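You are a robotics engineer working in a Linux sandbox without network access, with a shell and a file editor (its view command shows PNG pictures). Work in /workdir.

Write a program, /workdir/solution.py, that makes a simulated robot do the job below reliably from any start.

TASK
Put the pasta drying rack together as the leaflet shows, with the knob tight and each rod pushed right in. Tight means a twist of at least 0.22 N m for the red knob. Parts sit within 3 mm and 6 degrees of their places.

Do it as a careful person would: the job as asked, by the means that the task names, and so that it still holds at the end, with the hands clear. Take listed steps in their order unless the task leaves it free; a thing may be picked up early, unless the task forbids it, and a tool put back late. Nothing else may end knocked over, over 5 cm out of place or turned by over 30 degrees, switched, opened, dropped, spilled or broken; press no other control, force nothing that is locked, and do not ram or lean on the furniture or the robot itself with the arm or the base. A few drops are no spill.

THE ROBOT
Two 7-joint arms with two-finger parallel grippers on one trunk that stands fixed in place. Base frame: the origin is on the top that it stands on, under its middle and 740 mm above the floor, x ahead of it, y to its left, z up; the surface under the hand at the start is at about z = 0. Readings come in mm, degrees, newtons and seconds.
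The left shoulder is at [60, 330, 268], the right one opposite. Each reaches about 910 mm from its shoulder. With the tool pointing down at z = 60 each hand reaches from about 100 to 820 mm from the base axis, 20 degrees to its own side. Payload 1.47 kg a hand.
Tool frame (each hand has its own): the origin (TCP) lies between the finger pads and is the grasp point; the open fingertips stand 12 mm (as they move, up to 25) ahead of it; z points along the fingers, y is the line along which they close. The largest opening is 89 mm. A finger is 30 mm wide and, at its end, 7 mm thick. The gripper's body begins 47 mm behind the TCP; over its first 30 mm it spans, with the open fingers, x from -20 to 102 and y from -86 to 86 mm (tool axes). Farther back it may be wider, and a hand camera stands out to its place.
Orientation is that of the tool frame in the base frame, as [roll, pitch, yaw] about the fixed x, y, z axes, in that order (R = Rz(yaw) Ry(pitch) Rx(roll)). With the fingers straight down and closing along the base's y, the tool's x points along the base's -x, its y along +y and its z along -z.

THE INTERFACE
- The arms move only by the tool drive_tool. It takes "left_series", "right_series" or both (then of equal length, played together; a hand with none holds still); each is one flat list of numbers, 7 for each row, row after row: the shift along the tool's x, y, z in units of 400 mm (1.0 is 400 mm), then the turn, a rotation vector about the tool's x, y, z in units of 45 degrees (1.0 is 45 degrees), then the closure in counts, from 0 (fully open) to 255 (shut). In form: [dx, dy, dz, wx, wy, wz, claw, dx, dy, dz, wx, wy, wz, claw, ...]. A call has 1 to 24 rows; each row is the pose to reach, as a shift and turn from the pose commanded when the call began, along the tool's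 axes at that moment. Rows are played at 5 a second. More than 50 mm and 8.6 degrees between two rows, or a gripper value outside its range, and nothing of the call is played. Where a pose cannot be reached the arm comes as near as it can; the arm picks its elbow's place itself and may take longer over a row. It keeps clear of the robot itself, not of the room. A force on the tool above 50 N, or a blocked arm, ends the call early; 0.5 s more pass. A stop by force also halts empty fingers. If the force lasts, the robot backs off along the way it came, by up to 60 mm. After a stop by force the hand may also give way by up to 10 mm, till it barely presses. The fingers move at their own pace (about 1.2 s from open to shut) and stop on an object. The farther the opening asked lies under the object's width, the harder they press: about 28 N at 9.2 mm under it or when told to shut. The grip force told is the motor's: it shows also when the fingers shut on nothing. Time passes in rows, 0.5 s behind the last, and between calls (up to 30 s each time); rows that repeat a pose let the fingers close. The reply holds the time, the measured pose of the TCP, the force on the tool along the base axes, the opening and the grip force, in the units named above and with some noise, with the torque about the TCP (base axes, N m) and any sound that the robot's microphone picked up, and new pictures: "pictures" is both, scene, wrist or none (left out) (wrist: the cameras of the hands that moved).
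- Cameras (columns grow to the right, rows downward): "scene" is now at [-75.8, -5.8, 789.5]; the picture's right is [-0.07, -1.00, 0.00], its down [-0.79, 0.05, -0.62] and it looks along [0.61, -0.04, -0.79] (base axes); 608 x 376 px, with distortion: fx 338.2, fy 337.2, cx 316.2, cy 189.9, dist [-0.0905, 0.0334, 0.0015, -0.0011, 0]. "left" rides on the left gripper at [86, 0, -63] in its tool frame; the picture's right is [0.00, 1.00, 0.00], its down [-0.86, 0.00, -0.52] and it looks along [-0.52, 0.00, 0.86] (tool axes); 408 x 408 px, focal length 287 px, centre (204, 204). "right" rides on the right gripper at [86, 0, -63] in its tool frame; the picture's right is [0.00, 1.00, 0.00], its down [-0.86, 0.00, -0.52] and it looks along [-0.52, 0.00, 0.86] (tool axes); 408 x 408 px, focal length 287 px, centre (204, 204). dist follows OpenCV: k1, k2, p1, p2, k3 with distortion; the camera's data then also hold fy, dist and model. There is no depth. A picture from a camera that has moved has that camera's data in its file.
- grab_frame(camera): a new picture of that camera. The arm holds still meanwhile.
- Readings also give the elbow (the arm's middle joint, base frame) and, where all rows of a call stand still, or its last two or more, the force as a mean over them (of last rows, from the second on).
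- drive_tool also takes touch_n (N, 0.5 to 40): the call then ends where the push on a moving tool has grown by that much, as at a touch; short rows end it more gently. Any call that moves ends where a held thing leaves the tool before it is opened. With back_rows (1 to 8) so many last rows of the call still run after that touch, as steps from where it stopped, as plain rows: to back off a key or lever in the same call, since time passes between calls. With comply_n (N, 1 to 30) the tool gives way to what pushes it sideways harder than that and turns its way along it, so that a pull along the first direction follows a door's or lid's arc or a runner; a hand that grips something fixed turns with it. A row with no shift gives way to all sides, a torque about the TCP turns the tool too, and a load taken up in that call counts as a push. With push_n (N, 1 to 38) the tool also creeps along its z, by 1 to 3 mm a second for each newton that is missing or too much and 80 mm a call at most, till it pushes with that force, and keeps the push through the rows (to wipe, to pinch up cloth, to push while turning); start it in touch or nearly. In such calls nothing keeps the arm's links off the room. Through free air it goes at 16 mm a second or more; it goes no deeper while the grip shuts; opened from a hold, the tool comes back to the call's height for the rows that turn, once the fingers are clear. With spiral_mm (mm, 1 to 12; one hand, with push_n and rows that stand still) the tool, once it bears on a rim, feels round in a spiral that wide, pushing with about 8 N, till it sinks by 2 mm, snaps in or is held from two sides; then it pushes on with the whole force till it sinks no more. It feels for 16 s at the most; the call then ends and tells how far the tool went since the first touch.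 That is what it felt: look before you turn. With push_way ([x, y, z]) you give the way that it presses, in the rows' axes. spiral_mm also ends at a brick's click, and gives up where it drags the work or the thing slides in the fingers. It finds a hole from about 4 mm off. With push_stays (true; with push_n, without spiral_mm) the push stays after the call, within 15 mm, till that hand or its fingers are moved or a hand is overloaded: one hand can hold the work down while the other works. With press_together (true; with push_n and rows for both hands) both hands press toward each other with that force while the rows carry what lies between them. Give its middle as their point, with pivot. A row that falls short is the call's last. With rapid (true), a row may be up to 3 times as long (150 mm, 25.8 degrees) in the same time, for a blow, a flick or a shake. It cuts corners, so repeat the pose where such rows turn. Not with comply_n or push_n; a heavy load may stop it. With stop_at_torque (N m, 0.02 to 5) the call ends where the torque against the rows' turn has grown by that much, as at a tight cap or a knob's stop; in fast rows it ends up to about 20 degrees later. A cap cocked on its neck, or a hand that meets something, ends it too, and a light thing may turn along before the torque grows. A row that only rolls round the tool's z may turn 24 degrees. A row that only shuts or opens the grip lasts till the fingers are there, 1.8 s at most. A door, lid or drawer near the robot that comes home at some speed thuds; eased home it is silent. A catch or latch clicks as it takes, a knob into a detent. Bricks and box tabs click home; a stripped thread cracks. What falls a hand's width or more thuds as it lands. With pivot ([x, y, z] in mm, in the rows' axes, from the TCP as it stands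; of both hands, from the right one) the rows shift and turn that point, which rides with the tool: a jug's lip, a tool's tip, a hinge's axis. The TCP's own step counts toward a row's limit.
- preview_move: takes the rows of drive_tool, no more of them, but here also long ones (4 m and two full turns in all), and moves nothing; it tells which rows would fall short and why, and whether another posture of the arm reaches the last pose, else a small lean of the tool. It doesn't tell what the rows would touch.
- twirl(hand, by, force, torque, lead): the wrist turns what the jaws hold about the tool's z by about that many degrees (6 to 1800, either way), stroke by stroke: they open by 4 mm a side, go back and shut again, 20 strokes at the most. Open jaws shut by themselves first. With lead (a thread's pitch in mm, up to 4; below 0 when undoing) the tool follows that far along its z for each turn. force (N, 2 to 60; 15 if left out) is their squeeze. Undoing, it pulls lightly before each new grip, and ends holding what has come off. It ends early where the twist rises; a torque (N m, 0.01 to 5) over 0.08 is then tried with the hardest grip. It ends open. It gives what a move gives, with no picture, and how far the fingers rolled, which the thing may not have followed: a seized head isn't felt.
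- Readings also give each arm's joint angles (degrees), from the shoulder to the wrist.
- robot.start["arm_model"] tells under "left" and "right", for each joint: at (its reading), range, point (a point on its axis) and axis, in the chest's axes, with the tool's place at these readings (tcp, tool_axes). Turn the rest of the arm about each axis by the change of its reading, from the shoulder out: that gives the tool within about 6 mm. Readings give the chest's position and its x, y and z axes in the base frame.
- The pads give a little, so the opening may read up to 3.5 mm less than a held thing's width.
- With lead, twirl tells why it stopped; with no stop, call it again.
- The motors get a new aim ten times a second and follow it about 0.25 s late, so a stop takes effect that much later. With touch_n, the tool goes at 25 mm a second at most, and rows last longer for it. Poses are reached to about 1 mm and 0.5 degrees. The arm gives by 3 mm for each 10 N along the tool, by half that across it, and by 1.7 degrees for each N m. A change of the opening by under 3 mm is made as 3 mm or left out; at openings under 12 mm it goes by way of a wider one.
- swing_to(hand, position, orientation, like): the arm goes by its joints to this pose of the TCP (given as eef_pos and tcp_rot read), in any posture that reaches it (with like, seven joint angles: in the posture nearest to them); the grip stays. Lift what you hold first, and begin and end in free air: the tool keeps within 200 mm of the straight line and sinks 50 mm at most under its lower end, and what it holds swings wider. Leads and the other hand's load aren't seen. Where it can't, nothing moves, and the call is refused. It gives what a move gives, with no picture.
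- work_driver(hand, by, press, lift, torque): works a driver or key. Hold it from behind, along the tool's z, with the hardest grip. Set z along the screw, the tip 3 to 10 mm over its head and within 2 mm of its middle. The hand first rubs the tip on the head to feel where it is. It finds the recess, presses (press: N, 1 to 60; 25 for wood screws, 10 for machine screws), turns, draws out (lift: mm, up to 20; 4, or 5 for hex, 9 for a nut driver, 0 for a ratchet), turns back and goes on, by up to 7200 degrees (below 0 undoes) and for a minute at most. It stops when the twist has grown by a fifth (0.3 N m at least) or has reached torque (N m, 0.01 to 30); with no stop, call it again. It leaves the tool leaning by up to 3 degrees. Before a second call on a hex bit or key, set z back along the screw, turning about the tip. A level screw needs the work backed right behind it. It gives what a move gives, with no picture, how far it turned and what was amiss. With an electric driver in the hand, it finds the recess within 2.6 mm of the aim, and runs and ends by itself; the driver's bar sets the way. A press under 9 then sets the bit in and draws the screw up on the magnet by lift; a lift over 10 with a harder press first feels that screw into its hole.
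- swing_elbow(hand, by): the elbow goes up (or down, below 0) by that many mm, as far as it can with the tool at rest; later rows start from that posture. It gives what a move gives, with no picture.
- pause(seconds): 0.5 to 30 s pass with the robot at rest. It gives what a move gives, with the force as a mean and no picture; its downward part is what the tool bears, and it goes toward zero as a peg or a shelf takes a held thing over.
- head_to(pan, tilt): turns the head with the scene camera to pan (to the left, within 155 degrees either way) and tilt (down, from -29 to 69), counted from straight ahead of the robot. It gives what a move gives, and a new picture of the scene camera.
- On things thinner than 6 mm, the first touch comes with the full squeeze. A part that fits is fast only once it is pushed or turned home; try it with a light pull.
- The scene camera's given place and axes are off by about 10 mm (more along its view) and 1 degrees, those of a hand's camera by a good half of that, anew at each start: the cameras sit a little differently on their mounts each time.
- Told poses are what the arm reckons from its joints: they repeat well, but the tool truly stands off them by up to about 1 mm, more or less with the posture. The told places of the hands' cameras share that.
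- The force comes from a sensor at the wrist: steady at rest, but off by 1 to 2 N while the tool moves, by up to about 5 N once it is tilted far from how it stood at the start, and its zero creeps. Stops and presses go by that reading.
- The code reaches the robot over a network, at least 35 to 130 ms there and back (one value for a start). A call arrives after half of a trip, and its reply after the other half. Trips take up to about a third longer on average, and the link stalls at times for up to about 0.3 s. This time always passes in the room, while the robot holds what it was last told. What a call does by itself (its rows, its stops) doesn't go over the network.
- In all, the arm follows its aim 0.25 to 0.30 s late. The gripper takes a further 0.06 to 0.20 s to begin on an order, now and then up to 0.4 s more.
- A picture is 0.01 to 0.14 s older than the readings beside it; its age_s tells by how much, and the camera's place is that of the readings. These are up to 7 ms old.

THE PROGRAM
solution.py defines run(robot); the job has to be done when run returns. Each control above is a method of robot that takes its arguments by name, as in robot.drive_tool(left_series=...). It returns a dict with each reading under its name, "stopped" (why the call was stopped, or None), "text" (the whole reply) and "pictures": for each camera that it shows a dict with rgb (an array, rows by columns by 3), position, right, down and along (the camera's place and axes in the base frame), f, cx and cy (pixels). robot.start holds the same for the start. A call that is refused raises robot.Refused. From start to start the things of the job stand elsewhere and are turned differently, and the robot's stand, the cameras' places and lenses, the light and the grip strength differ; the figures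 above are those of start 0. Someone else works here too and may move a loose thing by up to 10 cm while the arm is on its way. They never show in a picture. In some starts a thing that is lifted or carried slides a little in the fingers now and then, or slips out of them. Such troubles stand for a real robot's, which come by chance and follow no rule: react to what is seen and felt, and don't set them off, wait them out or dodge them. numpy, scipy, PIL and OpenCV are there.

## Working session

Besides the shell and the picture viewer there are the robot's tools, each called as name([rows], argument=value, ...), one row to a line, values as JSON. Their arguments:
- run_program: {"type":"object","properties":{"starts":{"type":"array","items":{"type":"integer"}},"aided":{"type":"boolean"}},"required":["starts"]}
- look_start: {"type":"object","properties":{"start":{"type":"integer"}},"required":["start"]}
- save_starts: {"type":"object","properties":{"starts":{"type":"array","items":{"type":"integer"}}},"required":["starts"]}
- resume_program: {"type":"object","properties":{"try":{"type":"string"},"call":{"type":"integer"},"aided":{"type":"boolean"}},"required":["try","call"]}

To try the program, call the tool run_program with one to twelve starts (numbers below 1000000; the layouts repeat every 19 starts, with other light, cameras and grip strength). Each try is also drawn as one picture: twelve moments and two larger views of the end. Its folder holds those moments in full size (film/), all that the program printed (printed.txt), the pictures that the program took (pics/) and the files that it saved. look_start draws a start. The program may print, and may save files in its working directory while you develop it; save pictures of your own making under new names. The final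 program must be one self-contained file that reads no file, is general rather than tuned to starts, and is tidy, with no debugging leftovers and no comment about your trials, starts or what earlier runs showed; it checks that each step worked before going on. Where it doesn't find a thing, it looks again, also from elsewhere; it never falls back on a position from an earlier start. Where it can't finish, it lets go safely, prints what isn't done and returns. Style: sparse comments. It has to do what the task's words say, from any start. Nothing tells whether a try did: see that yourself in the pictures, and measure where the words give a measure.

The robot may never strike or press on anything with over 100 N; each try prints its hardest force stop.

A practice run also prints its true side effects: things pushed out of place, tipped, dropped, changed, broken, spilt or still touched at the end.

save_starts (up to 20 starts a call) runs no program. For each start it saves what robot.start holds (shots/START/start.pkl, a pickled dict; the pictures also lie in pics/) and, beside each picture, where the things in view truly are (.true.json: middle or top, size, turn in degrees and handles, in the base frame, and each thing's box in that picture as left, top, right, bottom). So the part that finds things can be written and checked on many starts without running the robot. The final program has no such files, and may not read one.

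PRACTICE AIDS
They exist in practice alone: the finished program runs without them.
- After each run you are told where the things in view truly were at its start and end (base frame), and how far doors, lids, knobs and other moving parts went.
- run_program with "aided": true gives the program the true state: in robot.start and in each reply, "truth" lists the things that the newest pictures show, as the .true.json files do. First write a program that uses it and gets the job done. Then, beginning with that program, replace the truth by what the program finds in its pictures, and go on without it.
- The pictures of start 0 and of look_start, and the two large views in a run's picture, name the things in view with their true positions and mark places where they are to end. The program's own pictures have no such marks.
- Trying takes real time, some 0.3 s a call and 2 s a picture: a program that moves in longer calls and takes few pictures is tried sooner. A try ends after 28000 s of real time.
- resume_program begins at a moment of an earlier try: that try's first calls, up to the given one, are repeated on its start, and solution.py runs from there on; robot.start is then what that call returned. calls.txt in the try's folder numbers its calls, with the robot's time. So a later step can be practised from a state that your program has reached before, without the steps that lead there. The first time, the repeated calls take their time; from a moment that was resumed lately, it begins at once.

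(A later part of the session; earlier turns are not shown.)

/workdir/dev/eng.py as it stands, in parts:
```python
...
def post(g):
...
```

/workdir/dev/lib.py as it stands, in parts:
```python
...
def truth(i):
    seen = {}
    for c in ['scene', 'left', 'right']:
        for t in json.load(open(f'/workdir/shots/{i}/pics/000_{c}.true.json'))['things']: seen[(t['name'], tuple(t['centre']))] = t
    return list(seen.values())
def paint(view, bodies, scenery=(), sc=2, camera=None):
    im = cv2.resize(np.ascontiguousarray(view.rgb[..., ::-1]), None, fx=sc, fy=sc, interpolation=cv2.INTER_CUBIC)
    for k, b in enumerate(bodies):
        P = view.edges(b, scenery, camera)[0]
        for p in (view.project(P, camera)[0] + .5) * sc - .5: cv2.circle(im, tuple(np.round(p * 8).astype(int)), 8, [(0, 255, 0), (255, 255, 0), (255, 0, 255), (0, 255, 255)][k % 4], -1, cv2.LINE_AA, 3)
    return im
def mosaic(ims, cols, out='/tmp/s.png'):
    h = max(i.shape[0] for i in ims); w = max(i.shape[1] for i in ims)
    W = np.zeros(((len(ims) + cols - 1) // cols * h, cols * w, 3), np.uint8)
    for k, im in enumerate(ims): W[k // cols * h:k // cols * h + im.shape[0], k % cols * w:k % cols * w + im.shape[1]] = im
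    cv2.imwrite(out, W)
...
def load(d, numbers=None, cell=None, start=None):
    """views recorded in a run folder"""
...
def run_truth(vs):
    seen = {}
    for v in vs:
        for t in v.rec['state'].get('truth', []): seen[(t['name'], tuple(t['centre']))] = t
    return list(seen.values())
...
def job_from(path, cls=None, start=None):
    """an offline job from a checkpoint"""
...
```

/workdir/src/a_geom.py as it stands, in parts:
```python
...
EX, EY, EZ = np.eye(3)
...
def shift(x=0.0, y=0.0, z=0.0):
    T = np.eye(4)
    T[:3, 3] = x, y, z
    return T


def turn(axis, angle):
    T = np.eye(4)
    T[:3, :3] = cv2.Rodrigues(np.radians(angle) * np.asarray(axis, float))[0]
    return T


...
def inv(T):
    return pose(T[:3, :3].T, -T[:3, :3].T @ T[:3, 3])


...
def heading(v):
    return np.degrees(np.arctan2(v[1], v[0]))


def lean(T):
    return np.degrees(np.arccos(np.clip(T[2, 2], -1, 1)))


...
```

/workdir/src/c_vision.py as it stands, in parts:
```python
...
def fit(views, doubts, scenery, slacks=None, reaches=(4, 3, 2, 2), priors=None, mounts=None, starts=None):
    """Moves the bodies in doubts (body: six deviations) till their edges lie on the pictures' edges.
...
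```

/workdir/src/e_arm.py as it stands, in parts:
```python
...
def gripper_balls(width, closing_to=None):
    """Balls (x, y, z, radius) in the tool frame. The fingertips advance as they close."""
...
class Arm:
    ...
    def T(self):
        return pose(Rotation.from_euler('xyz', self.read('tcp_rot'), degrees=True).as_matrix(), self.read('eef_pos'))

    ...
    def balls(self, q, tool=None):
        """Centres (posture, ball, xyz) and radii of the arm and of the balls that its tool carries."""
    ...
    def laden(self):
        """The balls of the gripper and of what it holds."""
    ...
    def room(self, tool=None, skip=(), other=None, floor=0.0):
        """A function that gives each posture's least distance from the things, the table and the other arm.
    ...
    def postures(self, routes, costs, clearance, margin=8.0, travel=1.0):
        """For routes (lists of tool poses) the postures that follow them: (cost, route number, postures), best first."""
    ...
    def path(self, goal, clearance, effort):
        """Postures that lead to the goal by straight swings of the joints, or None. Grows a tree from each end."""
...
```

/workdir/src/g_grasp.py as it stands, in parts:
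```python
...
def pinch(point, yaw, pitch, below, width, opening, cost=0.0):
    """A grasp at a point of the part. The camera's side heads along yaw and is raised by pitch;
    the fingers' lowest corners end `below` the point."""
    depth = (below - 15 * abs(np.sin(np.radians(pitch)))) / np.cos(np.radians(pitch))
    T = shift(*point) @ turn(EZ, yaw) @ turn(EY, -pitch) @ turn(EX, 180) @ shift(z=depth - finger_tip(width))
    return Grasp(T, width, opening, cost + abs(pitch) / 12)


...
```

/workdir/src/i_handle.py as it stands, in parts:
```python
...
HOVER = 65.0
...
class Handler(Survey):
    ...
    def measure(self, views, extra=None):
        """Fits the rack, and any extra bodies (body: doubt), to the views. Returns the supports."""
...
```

View /tmp/s.png

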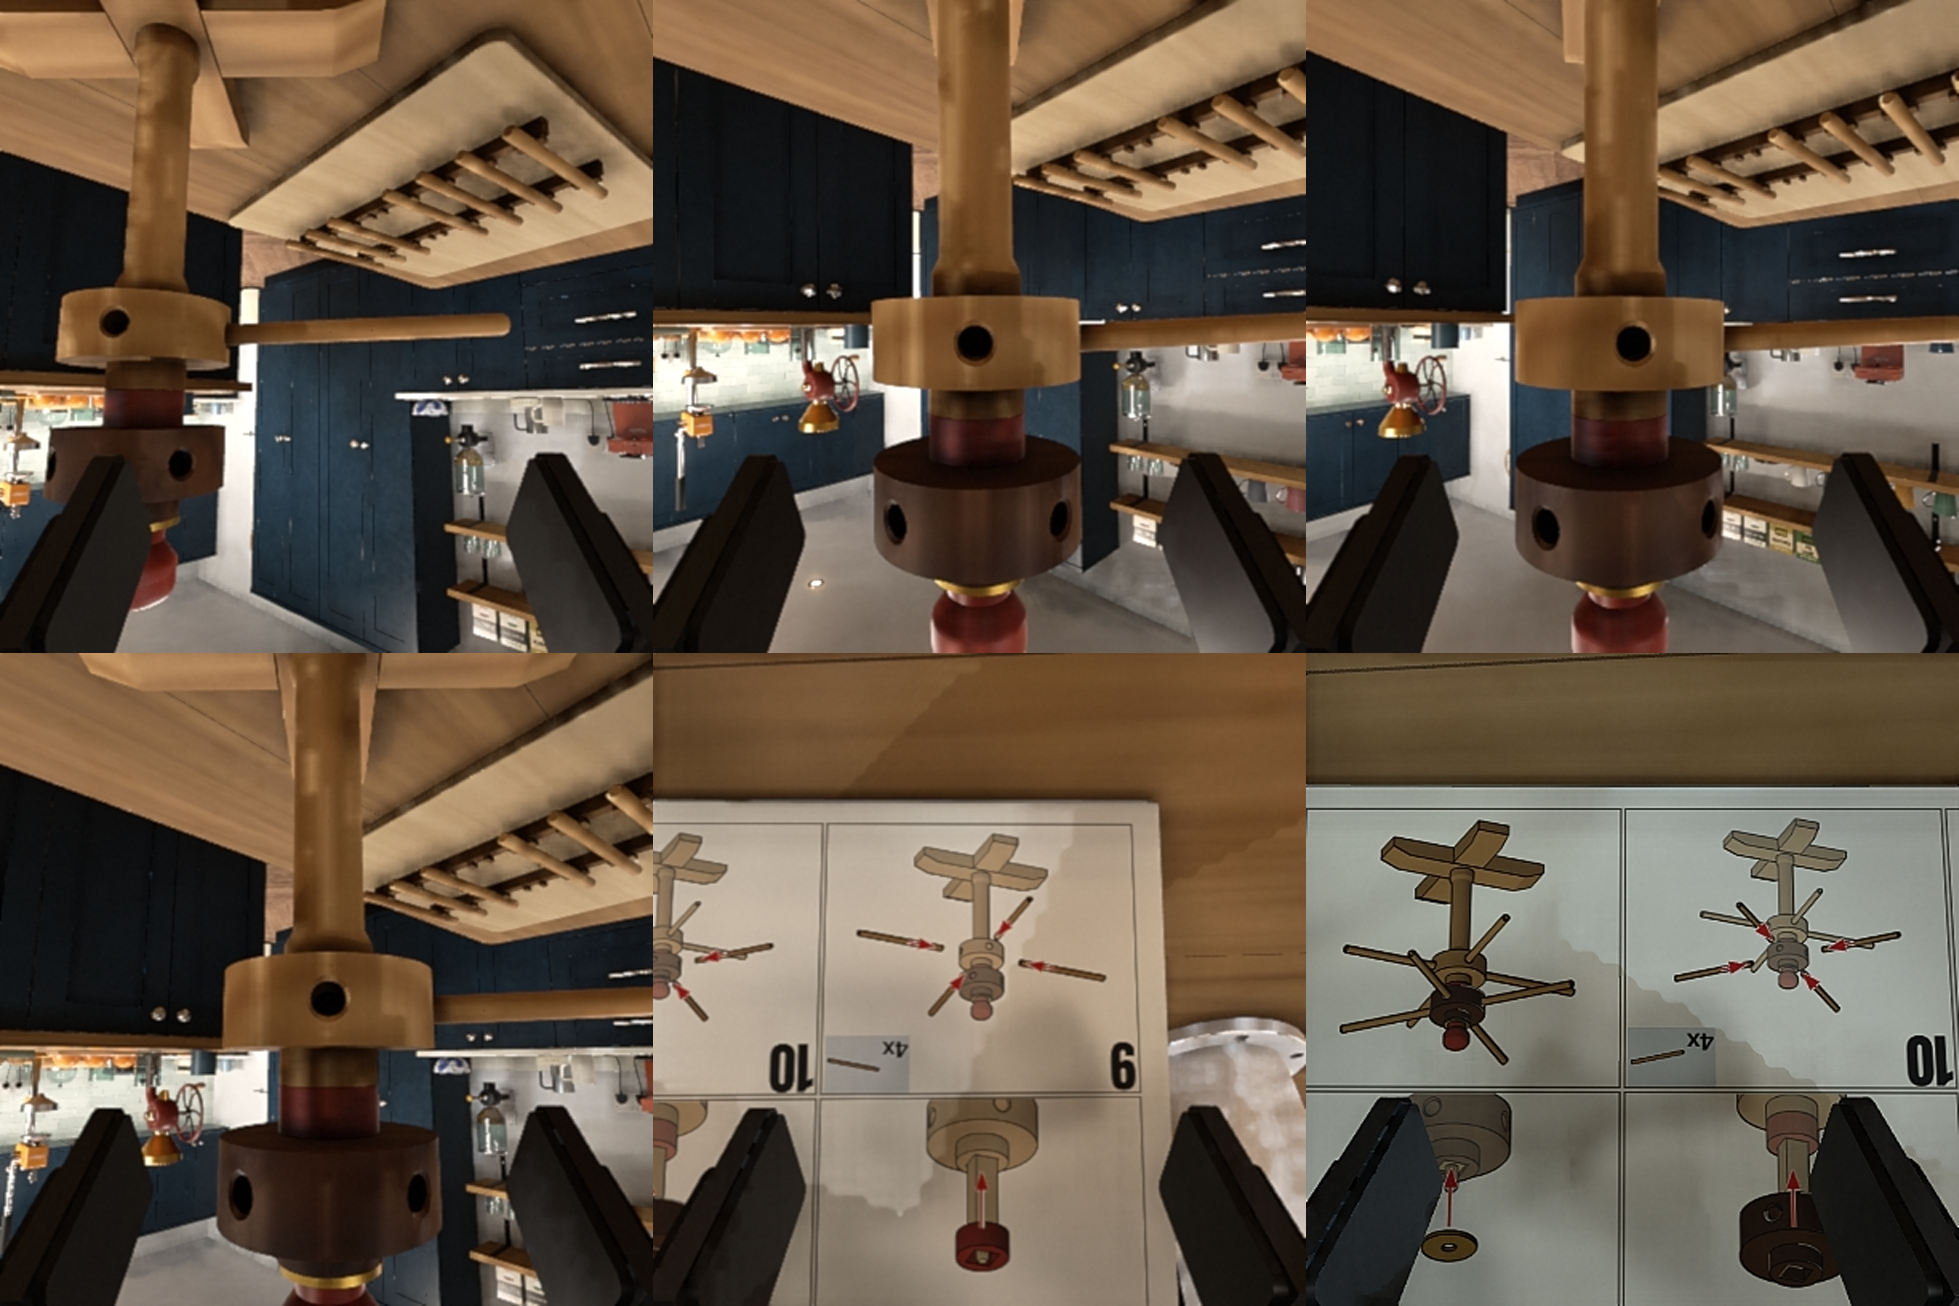

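View /workdir/runs/026_start2/film.png

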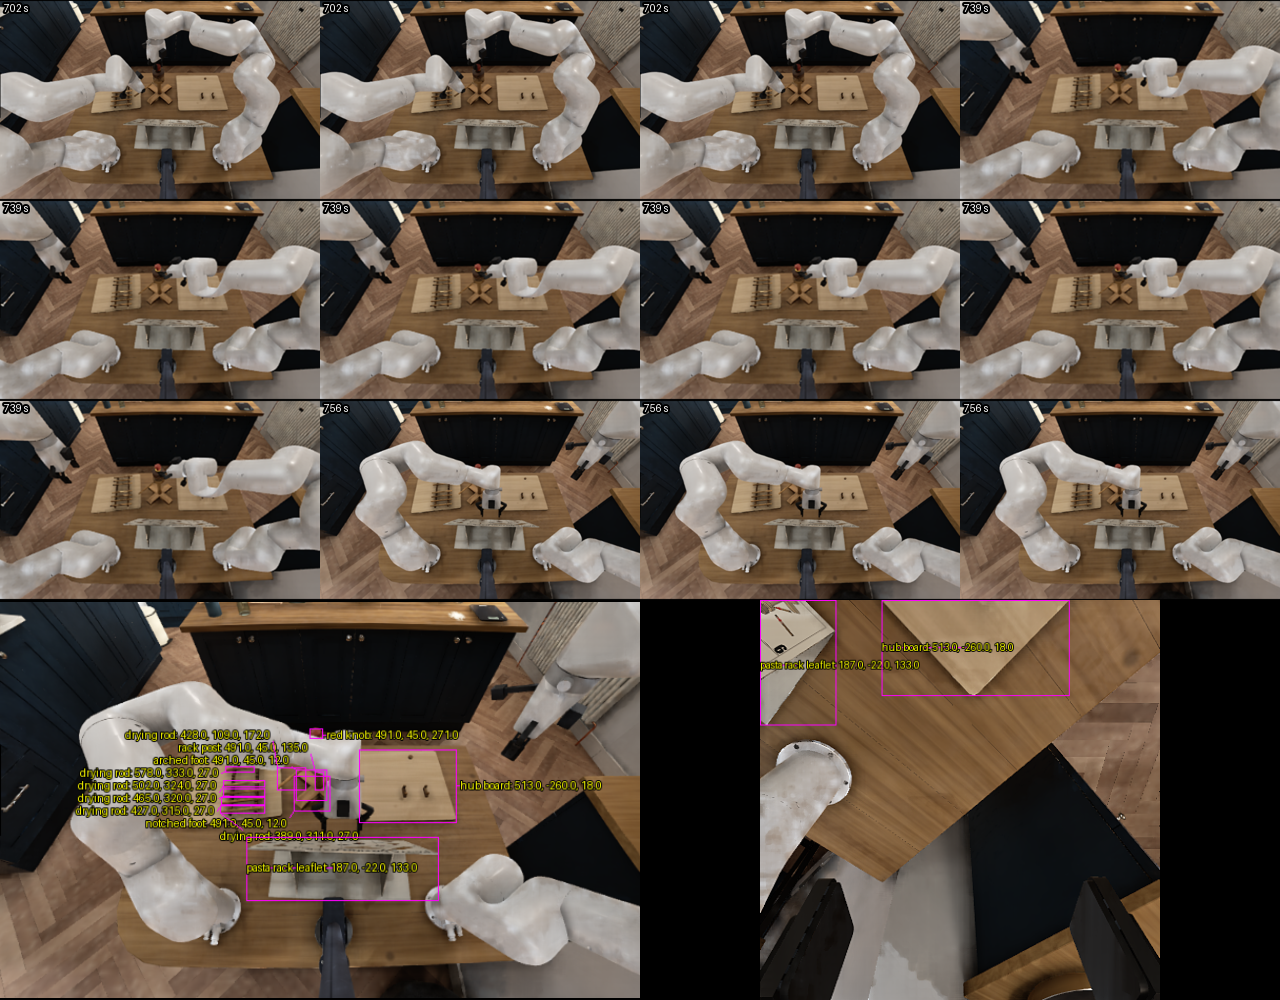

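```bash
cd /workdir && cat > /tmp/a.py <<'E'
import sys; sys.path.insert(0,'dev')
from lib import *
job=job_from('runs/025_start2/cp_loose.pkl')
c,vs=load('runs/026_start2')
P=job.parts; rod=job.rods[3]; hub=P['pale hub']
for v in vs[:4]: v.number=v.number
print(rod.base, rod.hand, rod.T)
f=job.measure(vs[:4],{rod:(3,3,3,3,3,3)})
f=job.measure(vs[:4],{rod:(3,3,3,3,3,3)})
print(inv(hub.T)@rod.T, np.degrees(np.arcsin((inv(hub.T)@rod.T)[2,2])))
print(hub.T, lean(hub.T))
for t in run_truth(vs):
    if t['centre'][2]>100: print(t)
mosaic([paint(v,[rod,hub],job.bodies,3)[300:900] for v in vs[:2]],1)
E
OMP_NUM_THREADS=1 python3 /tmp/a.py; grep -n "push_n\|sound\|click" runs/025_start2/log.txt runs/024_start2/log.txt | head -20
```

```text
<lib.Part object at 0x7f32d1445f30> None [[  0.04   0.71   0.7  429.77]
 [ -0.04   0.7   -0.71 107.21]
 [ -1.    -0.     0.06 174.69]
 [  0.     0.     0.     1.  ]]
 v0 notc 0.88 arch 0.77 post 0.66 pale 0.66 dark 0.67 coll 0.56 wash 0.74 knob 0.59 rod  0.23 [ 0.2  -0.27 -1.56 -0.04 -0.08  1.54] [-0.71 -2.74  0.31 -0.29 -0.27  6.09]
 v0 notc 0.88 arch 0.77 post 0.66 pale 0.66 dark 0.67 coll 0.56 wash 0.74 knob 0.59 rod  0.23 [ 0.02 -0.04  0.02 -0.02 -0.02 -0.09] [-0.06 -0.18  0.12 -0.04 -0.05 -0.1 ]
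[[ 0.    0.99  0.1  -1.37]
 [-0.07  0.1  -0.99 86.99]
 [-1.   -0.01  0.07 13.6 ]
 [ 0.    0.    0.    1.  ]] 3.747359950200933
[[  0.71  -0.7   -0.   491.28]
 [  0.7    0.71  -0.    43.54]
 [  0.     0.     1.   161.5 ]
 [  0.     0.     0.     1.  ]] 0.10182383022512921
{'name': 'rack post', 'centre': [491.0, 45.0, 135.0], 'size': [32.0, 32.0, 267.0], 'yaw': -46.0, 'tilt': 0, 'foot_top_z': [1.0, 268.0]}
{'name': 'pale hub', 'centre': [491.0, 45.0, 180.0], 'size': [72.0, 72.0, 38.0], 'yaw': 135.0, 'tilt': 0, 'foot_top_z': [161.0, 199.0]}
{'name': 'drying rod', 'centre': [428.0, 109.0, 172.0], 'size': [10.0, 10.0, 150.0], 'yaw': -127.0, 'tilt': 88, 'foot_top_z': [163.0, 181.0]}
{'name': 'red collar', 'centre': [491.0, 45.0, 207.0], 'size': [34.0, 34.0, 16.0], 'yaw': -136.0, 'tilt': 0, 'foot_top_z': [199.0, 215.0]}
{'name': 'dark hub', 'centre': [491.0, 45.0, 234.0], 'size': [72.0, 72.0, 38.0], 'yaw': 134.0, 'tilt': 0, 'foot_top_z': [215.0, 253.0]}
{'name': 'brass washer', 'centre': [491.0, 45.0, 254.0], 'size': [34.0, 32.0, 2.0], 'yaw': 134.0, 'tilt': 0, 'foot_top_z': [253.0, 255.0]}
{'name': 'red knob', 'centre': [491.0, 45.0, 271.0], 'size': [34.0, 34.0, 32.0], 'yaw': 164.0, 'tilt': 0, 'foot_top_z': [255.0, 287.0]}
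{'name': 'pasta rack leaflet', 'centre': [187.0, -22.0, 133.0], 'size': [420.0, 193.0, 265.0], 'yaw': 88.0, 'tilt': 0, 'foot_top_z': [0.0, 265.0]}
```

```bash
cd /workdir
cat > /tmp/a.py <<'E'
import sys; sys.path.insert(0,'dev')
from lib import *
for i in range(19):
    t=truth(i)
    rods=np.array([x['centre'] for x in t if x['name']=='drying rod'])
    g=lambda n:[ (x['centre'][:2],x['yaw']) for x in t if x['name']==n]
    d=np.sort(np.linalg.norm(rods[:,:2]-[60,-330],axis=1)); dl=np.sort(np.linalg.norm(rods[:,:2]-[60,330],axis=1))
    print(i,len(rods),g('rod board'),g('hub board'),g('pasta rack leaflet'),g('notched foot'),d[:4].round(),dl[[0,-1]].round())
print({x['name'] for i in range(19) for x in truth(i)})
E
OMP_NUM_THREADS=1 python3 /tmp/a.py
```

```text
0 8 [] [] [] [([548.0, 57.0], -29.0)] [743. 758. 776. 795.] [323. 589.]
1 8 [] [] [] [([556.0, 123.0], 179.0)] [716. 736. 757. 779.] [335. 600.]
2 8 [] [] [] [([548.0, 68.0], -8.0)] [721. 742. 766. 790.] [331. 594.]
3 8 [] [] [] [([485.0, 21.0], 163.0)] [695. 715. 736. 758.] [322. 586.]
4 8 [] [] [] [([518.0, -67.0], 143.0)] [628. 646. 666. 687.] [326. 585.]
5 8 [] [] [] [([562.0, 13.0], -14.0)] [658. 680. 703. 727.] [331. 589.]
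6 8 [] [] [] [([481.0, 16.0], 34.0)] [721. 739. 758. 779.] [306. 572.]
7 8 [] [([514.0, -263.0], 91.0)] [] [([449.0, 36.0], 137.0)] [719. 737. 756. 776.] [316. 582.]
8 8 [] [] [] [([574.0, -59.0], -7.0)] [583. 605. 629. 654.] [360. 604.]
9 8 [] [] [] [([538.0, 7.0], 152.0)] [712. 727. 745. 765.] [318. 584.]
10 8 [] [] [] [([483.0, 89.0], -170.0)] [734. 752. 772. 792.] [317. 583.]
11 8 [] [] [] [([450.0, 103.0], -153.0)] [808. 822. 839. 857.] [317. 576.]
12 8 [] [] [] [([434.0, 12.0], -146.0)] [715. 729. 745. 763.] [318. 583.]
13 8 [] [] [] [([465.0, -29.0], -112.0)] [394. 429. 464. 500.] [298. 337.]
14 8 [] [] [] [([493.0, -77.0], -161.0)] [606. 626. 648. 670.] [355. 610.]
15 8 [] [] [] [([595.0, -10.0], -2.0)] [626. 648. 672. 696.] [343. 596.]
16 8 [] [] [] [([515.0, 71.0], 37.0)] [740. 754. 771. 788.] [279. 544.]
17 8 [] [] [] [([523.0, -30.0], 10.0)] [679. 699. 721. 745.] [341. 603.]
18 8 [] [] [] [([526.0, -1.0], -14.0)] [653. 671. 692. 713.] [312. 572.]
{'drying rod', 'dark hub', 'red knob', 'rack post', 'red collar', 'brass washer', 'arched foot', 'pale hub', 'hub board', 'notched foot'}
```

```bash
cd /workdir && cat > /tmp/a.py <<'E'
import sys; sys.path.insert(0,'dev')
from lib import *
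job=job_from('runs/024_start2/cp_rod.pkl')
P=job.parts; post=P['post']
arm,aide=job.arms['left'],job.arms['right']
rod=arm.load; print(rod.name, rod.T, arm.T[:3,3], aide.T[:3,3])
def pinchT(g): return g.T
for pitch in (-20,0):
  g=pinch((0,0,0),0,pitch,9+abs(pitch)/20,10,26)
  rod.T=inv(turn(EY,-90)@shift(x=16-abs(pitch)/5)@g.T)
  holds=[pinch((0,0,258),yaw,p,15,34,56) for yaw in range(0,360,30) for p in (0,25,-25)]
  t0=time.time()
  H=aide.postures([[post.T@h.T@shift(z=-HOVER),post.T@h.T] for h in holds],[h.cost/2 for h in holds],aide.room(gripper_balls(56,34),[P['knob'],P['washer'],P['dark hub'],post],[]),1,0)
  print(len(H),time.time()-t0)
  for name,first in (('pale hub',0),('dark hub',45)):
    hub=P[name]
    for k in range(4):
        t0=time.time()
        seat=hub.T@turn(EZ,first+90*k)@shift(89,0,14)@turn(EY,90); out=seat[:3,2]
        tools=[seat@tw@inv(rod.T) for tw in rod.twins]
        tools=[T for T in tools if (T[:3,3]-seat[:3,3])@out>0 and T[2,2]<0.1]
        I=arm.postures([[shift(*50*out)@T,T,T@shift(z=-45)] for T in tools],[ (1+T[2,2])*1.5 for T in tools],arm.room(gripper_balls(24,10),other=[]),8,0)
        best=[]
        for ci,i,ti in I[:30]:
            a,ra=arm.balls(ti,arm.laden()); a=a.reshape(-1,3); ra=np.tile(ra,len(ti))
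            for ch,h,th in H[:80]:
                b,rb=aide.balls(th,gripper_balls(56)); b=b.reshape(-1,3); rb=np.tile(rb,len(th))
                D=np.linalg.norm(a[:,None]-b,axis=2)-ra[:,None]-rb
                D[ra<3]+=30
                d=D.min()
                if d>10: best.append((ci+ch+150/min(d,60),d,i,h,ci,ch,ti,th))
        best.sort(key=lambda b:b[0])
        if not best: print(name,heading(out).round(),'none',len(I)); continue
        c,d,i,h,ci,ch,ti,th=best[0]
        print(pitch,name,heading(out).round(),len(I),len(best),f'cost {c:.1f} gap {d:.0f} ci {ci:.1f} ch {ch:.1f} tilt {180-lean(tools[i]):.0f}',tools[i][:3,2],'hold cam',heading((post.T@holds[h].T)[:3,0]).round(),(post.T@holds[h].T)[:3,2],ti[1].round(),f'{time.time()-t0:.1f}s')
E
OMP_NUM_THREADS=1 python3 /tmp/a.py
```

```text
rod 4 [[  0.34   0.    -0.94 -11.87]
 [ -0.     1.     0.     0.12]
 [  0.94   0.     0.34  23.61]
 [  0.     0.     0.     1.  ]] [542.9 308.9  85.7] [490.   44.9 360.9]
135 0.07834506034851074
-20 pale hub 45.0 24 1882 cost 4.4 gap 65 ci 0.4 ch 1.5 tilt 20 [-0.24 -0.24 -0.94] hold cam 75.0 [ 0.11  0.41 -0.91] [18. 24. -3. 90. 19. 77. 54.] 4.5s
-20 pale hub 135.0 24 1908 cost 4.6 gap 61 ci 0.6 ch 1.5 tilt 20 [ 0.24 -0.24 -0.94] hold cam 75.0 [ 0.11  0.41 -0.91] [ 13. -21.  16. 150.  20.  33. 149.] 4.6s
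-20 pale hub -135.0 16 500 cost 7.4 gap 64 ci 2.8 ch 2.1 tilt 35 [ 0.57 -0.09 -0.82] hold cam -45.0 [-0.3   0.3  -0.91] [ 39.  -4.  11. 137. -51.  29. -37.] 3.2s
pale hub -45.0 none 0
-20 dark hub 90.0 24 1824 cost 4.9 gap 51 ci 0.4 ch 1.5 tilt 20 [-0.   -0.34 -0.94] hold cam -75.0 [-0.11  0.41 -0.91] [ 15.  -5.  -0. 122.  22.  60.  93.] 4.8s
-20 dark hub 180.0 35 1773 cost 5.8 gap 54 ci 0.9 ch 2.1 tilt 35 [ 0.34 -0.47 -0.81] hold cam -45.0 [-0.3   0.3  -0.91] [  73.  -35.  -38.  155.  -26.   21. -119.] 5.3s
-20 dark hub -90.0 8 238 cost 11.1 gap 49 ci 5.7 ch 2.3 tilt 62 [ 0.82  0.34 -0.47] hold cam 75.0 [ 0.11  0.41 -0.91] [ 73.  18. -11. 109. -66.  68.  20.] 1.5s
-20 dark hub -0.0 16 1260 cost 6.1 gap 47 ci 1.4 ch 1.5 tilt 62 [-0.35 -0.81 -0.47] hold cam 75.0 [ 0.11  0.41 -0.91] [ -0.  37.   9.  79.  53.  88. -18.] 2.9s
135 0.06755328178405762
0 pale hub 45.0 22 1300 cost 4.7 gap 64 ci 0.6 ch 1.6 tilt 30 [ 0.35 -0.35 -0.87] hold cam -105.0 [ 0.11  0.41 -0.91] [ 17.   2.   4. 131.  32.  22.  39.] 4.0s
0 pale hub 135.0 31 2082 cost 4.6 gap 63 ci 0.6 ch 1.5 tilt 30 [-0.35 -0.35 -0.87] hold cam -75.0 [-0.11  0.41 -0.91] [ 25.   3.  -9. 122.  28.  73. 139.] 5.3s
0 pale hub -135.0 20 683 cost 7.1 gap 62 ci 3.0 ch 1.5 tilt 60 [ 0.61 -0.61 -0.5 ] hold cam -75.0 [-0.11  0.41 -0.91] [-68. -18. 107. 159. -17. -48. -66.] 3.5s
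0 pale hub -45.0 21 478 cost 10.8 gap 53 ci 5.8 ch 2.1 tilt 60 [ 0.61  0.62 -0.5 ] hold cam 135.0 [-0.3   0.3  -0.91] [ 64.  40. -12.  83. -52.  78.  31.] 3.6s
0 dark hub 90.0 23 1249 cost 5.0 gap 47 ci 0.3 ch 1.5 tilt 0 [-0.  0. -1.] hold cam -75.0 [-0.11  0.41 -0.91] [ 25.  -1.  -3. 115.  -0.  66. 112.] 4.0s
0 dark hub 180.0 32 1241 cost 5.7 gap 54 ci 0.9 ch 2.1 tilt 30 [-0.   -0.5  -0.87] hold cam -45.0 [-0.3   0.3  -0.91] [  74.  -26.  -41.  141.   12.   42. -155.] 5.2s
0 dark hub -90.0 13 261 cost 10.3 gap 45 ci 4.6 ch 2.4 tilt 60 [ 0.87 -0.   -0.5 ] hold cam 45.0 [-0. -0. -1.] [ 69.   6. -13. 125. -84.  44.  28.] 2.3s
0 dark hub -0.0 23 1179 cost 5.8 gap 41 ci 0.5 ch 1.6 tilt 30 [-0.   -0.5  -0.87] hold cam -105.0 [ 0.11  0.41 -0.91] [15. 18.  4. 97. 32. 59.  3.] 4.1s
```

```bash
cd /workdir && grep -h -A3 "twirl" runs/021_start2/log.txt | cut -c1-900 | tail -12; grep -h "stopped\|Stopped" runs/02[45]_start2/log.txt | cut -c1-250 | sort | uniq -c | sort -rn | head; cat runs/021_start2/printed.txt | tail; tail -32 runs/024_start2/solution.py | cut -c1-220
```

```text
left_eef_pos: [488.5, 41.3, 174.3]
left_tcp_rot: [178.1, -85.1, 62.0]
--
314 twirl {'hand': 'right', 'by': 720, 'force': 15, 'torque': 0.3, 'lead': 1.0} v2
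t: 630.9
left_eef_pos: [488.5, 41.3, 174.3]
left_tcp_rot: [178.3, -85.1, 61.8]
--
316 twirl {'hand': 'right', 'by': 720, 'force': 15, 'torque': 0.3, 'lead': 1.0} v3
t: 644.0
left_eef_pos: [488.5, 41.3, 174.3]
left_tcp_rot: [178.5, -85.1, 61.7]
      1 stopped in row 5 (left hand): the force on the tool changed by as much as was asked; the commanded pose now lies on the row's line, as far along as the tool got
      1 stopped in row 14 (left hand): the force on the tool changed by as much as was asked; the commanded pose now lies on the row's line, as far along as the tool got
stopped: the twist at the wrist rose to the torque asked for -1.2999999999999545 [0.1 0.1 0.6] [-0.01  0.03  0.  ] [ 0.   0.  -2.4] 50.0
{'stopped': 'the twist at the wrist rose to the torque asked for', 't': 617.7, 'head pan, tilt': [0.1, 56.9], 'fingers rolled': 411.0, 'strokes': 5, 'pictures': {}} [{'name': 'red knob', 'centre': [491.0, 46.0, 271.0], 'size': [34.0, 34.0, 32.0], 'yaw': 180.0, 'tilt': 0, 'foot_top_z': [255.0, 287.0]}]
fingers rolled: 1.0
strokes: 2
stopped: the twist at the wrist rose to the torque asked for 0.0 [0.  0.1 0.5] [-0.02  0.    0.  ] [ 0.   0.2 -2.4] 48.8
{'stopped': 'the twist at the wrist rose to the torque asked for', 't': 630.9, 'head pan, tilt': [0.1, 56.9], 'fingers rolled': 1.0, 'strokes': 2, 'pictures': {}} [{'name': 'red knob', 'centre': [491.0, 46.0, 271.0], 'size': [34.0, 34.0, 32.0], 'yaw': 169.0, 'tilt': 0, 'foot_top_z': [255.0, 287.0]}]
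fingers rolled: 1.0
strokes: 2
stopped: the twist at the wrist rose to the torque asked for 0.0 [ 0.3 -0.2  0.4] [0.04 0.04 0.  ] [ 0.   0.2 -2.3] 48.8
{'stopped': 'the twist at the wrist rose to the torque asked for', 't': 644.0, 'head pan, tilt': [0.1, 56.9], 'fingers rolled': 1.0, 'strokes': 2, 'pictures': {}} [{'name': 'red knob', 'centre': [491.0, 46.0, 271.0], 'size': [34.0, 34.0, 32.0], 'yaw': 164.0, 'tilt': 0, 'foot_top_z': [255.0, 287.0]}]
        job.measure(job.both(aide))
        rod = job.rods[3]
        bores = [turn(EZ, 90 * k) for k in range(4)]
        bore = max(bores, key=lambda b: (hub.T @ b)[1, 0] - 0.2 * (hub.T @ b)[0, 0])
        mouth = bore @ shift(HUB_R + ROD_HALF, 0, BORE_Z) @ turn(EY, 90)
        seats = [hub.T @ mouth @ shift(z=-25) @ t for t in rod.twins]
        job.take(rod, seats, 0, [arm])
        checkpoint(job, 'rod')
        out = (hub.T @ bore)[:3, 0]
        routes = [[shift(*(d * out)) @ s @ inv(rod.T) for d in (65, 30, 0)] for s in seats]
        options = arm.postures(routes, [abs((r[0])[2, 1]) * 3 for r in routes], arm.room(gripper_balls(26), other=[]), 2)
        _, k, track = options[0]
        tools = [post.T @ shift(z=275) @ turn(EZ, heading((inv(post.T) @ hub.T @ bore)[:3, 0]) + a) @ turn(EX, 180) @ shift(z=10 - finger_tip(34)) for a in (90, -90, 60, -60, 120, -120)]
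        aide.open_to(56)
        _, j, _ = aide.follow(aide.postures([[shift(z=50) @ T, T] for T in tools], np.arange(6) // 2, aide.room(gripper_balls(56, 34), [knob, P['washer']], track), 2))
        print('hold', j, aide.drive(tools[j], 5, touch_n=4)); aide.settle(tools[j], EZ); aide.open_to(0); print(aide.width, aide.force)
        arm.follow(options[:1])
        at = lambda d: hub.T @ mouth @ shift(z=d) @ rod.twins[k]
        views = job.both(arm); locate(views, rod, IN_HAND, job.bodies, tries=1000); job.measure(views, {rod: IN_HAND})
        for _ in range(2):
            arm.drive(at(8) @ inv(rod.T), 10); job.measure(job.both(arm), {rod: IN_HAND})
        checkpoint(job, 'mouth')
        tip = (0, 0, -75 * np.sign(rod.twins[k][2, 2]))
        print(job.feel_in(arm, at(0), tip))
        for n in range(24):
            st = arm.play([[*(arm.T[:3, :3].T @ (-1.5 * out) / 400), 0, 0, 0]] * 3)
            print(f'{-(rod.at(job.tools) - at(0))[:3, 3] @ out:.1f} {arm.force @ out:.1f} {aide.force @ out:.1f} {np.linalg.norm(np.cross(arm.force, out)):.1f}', job.state.get('sound', ''), end=' | ')
            if st or arm.force @ out > 33: break
        job.measure(job.both(arm), {rod: (6, 1, 6, 2, 2, 2)})
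        print(-(rod.at(job.tools) - at(0))[:3, 3] @ out, truth_of(job, 'rod'))
        checkpoint(job, 'pushed')
    guarded(job, main)
```

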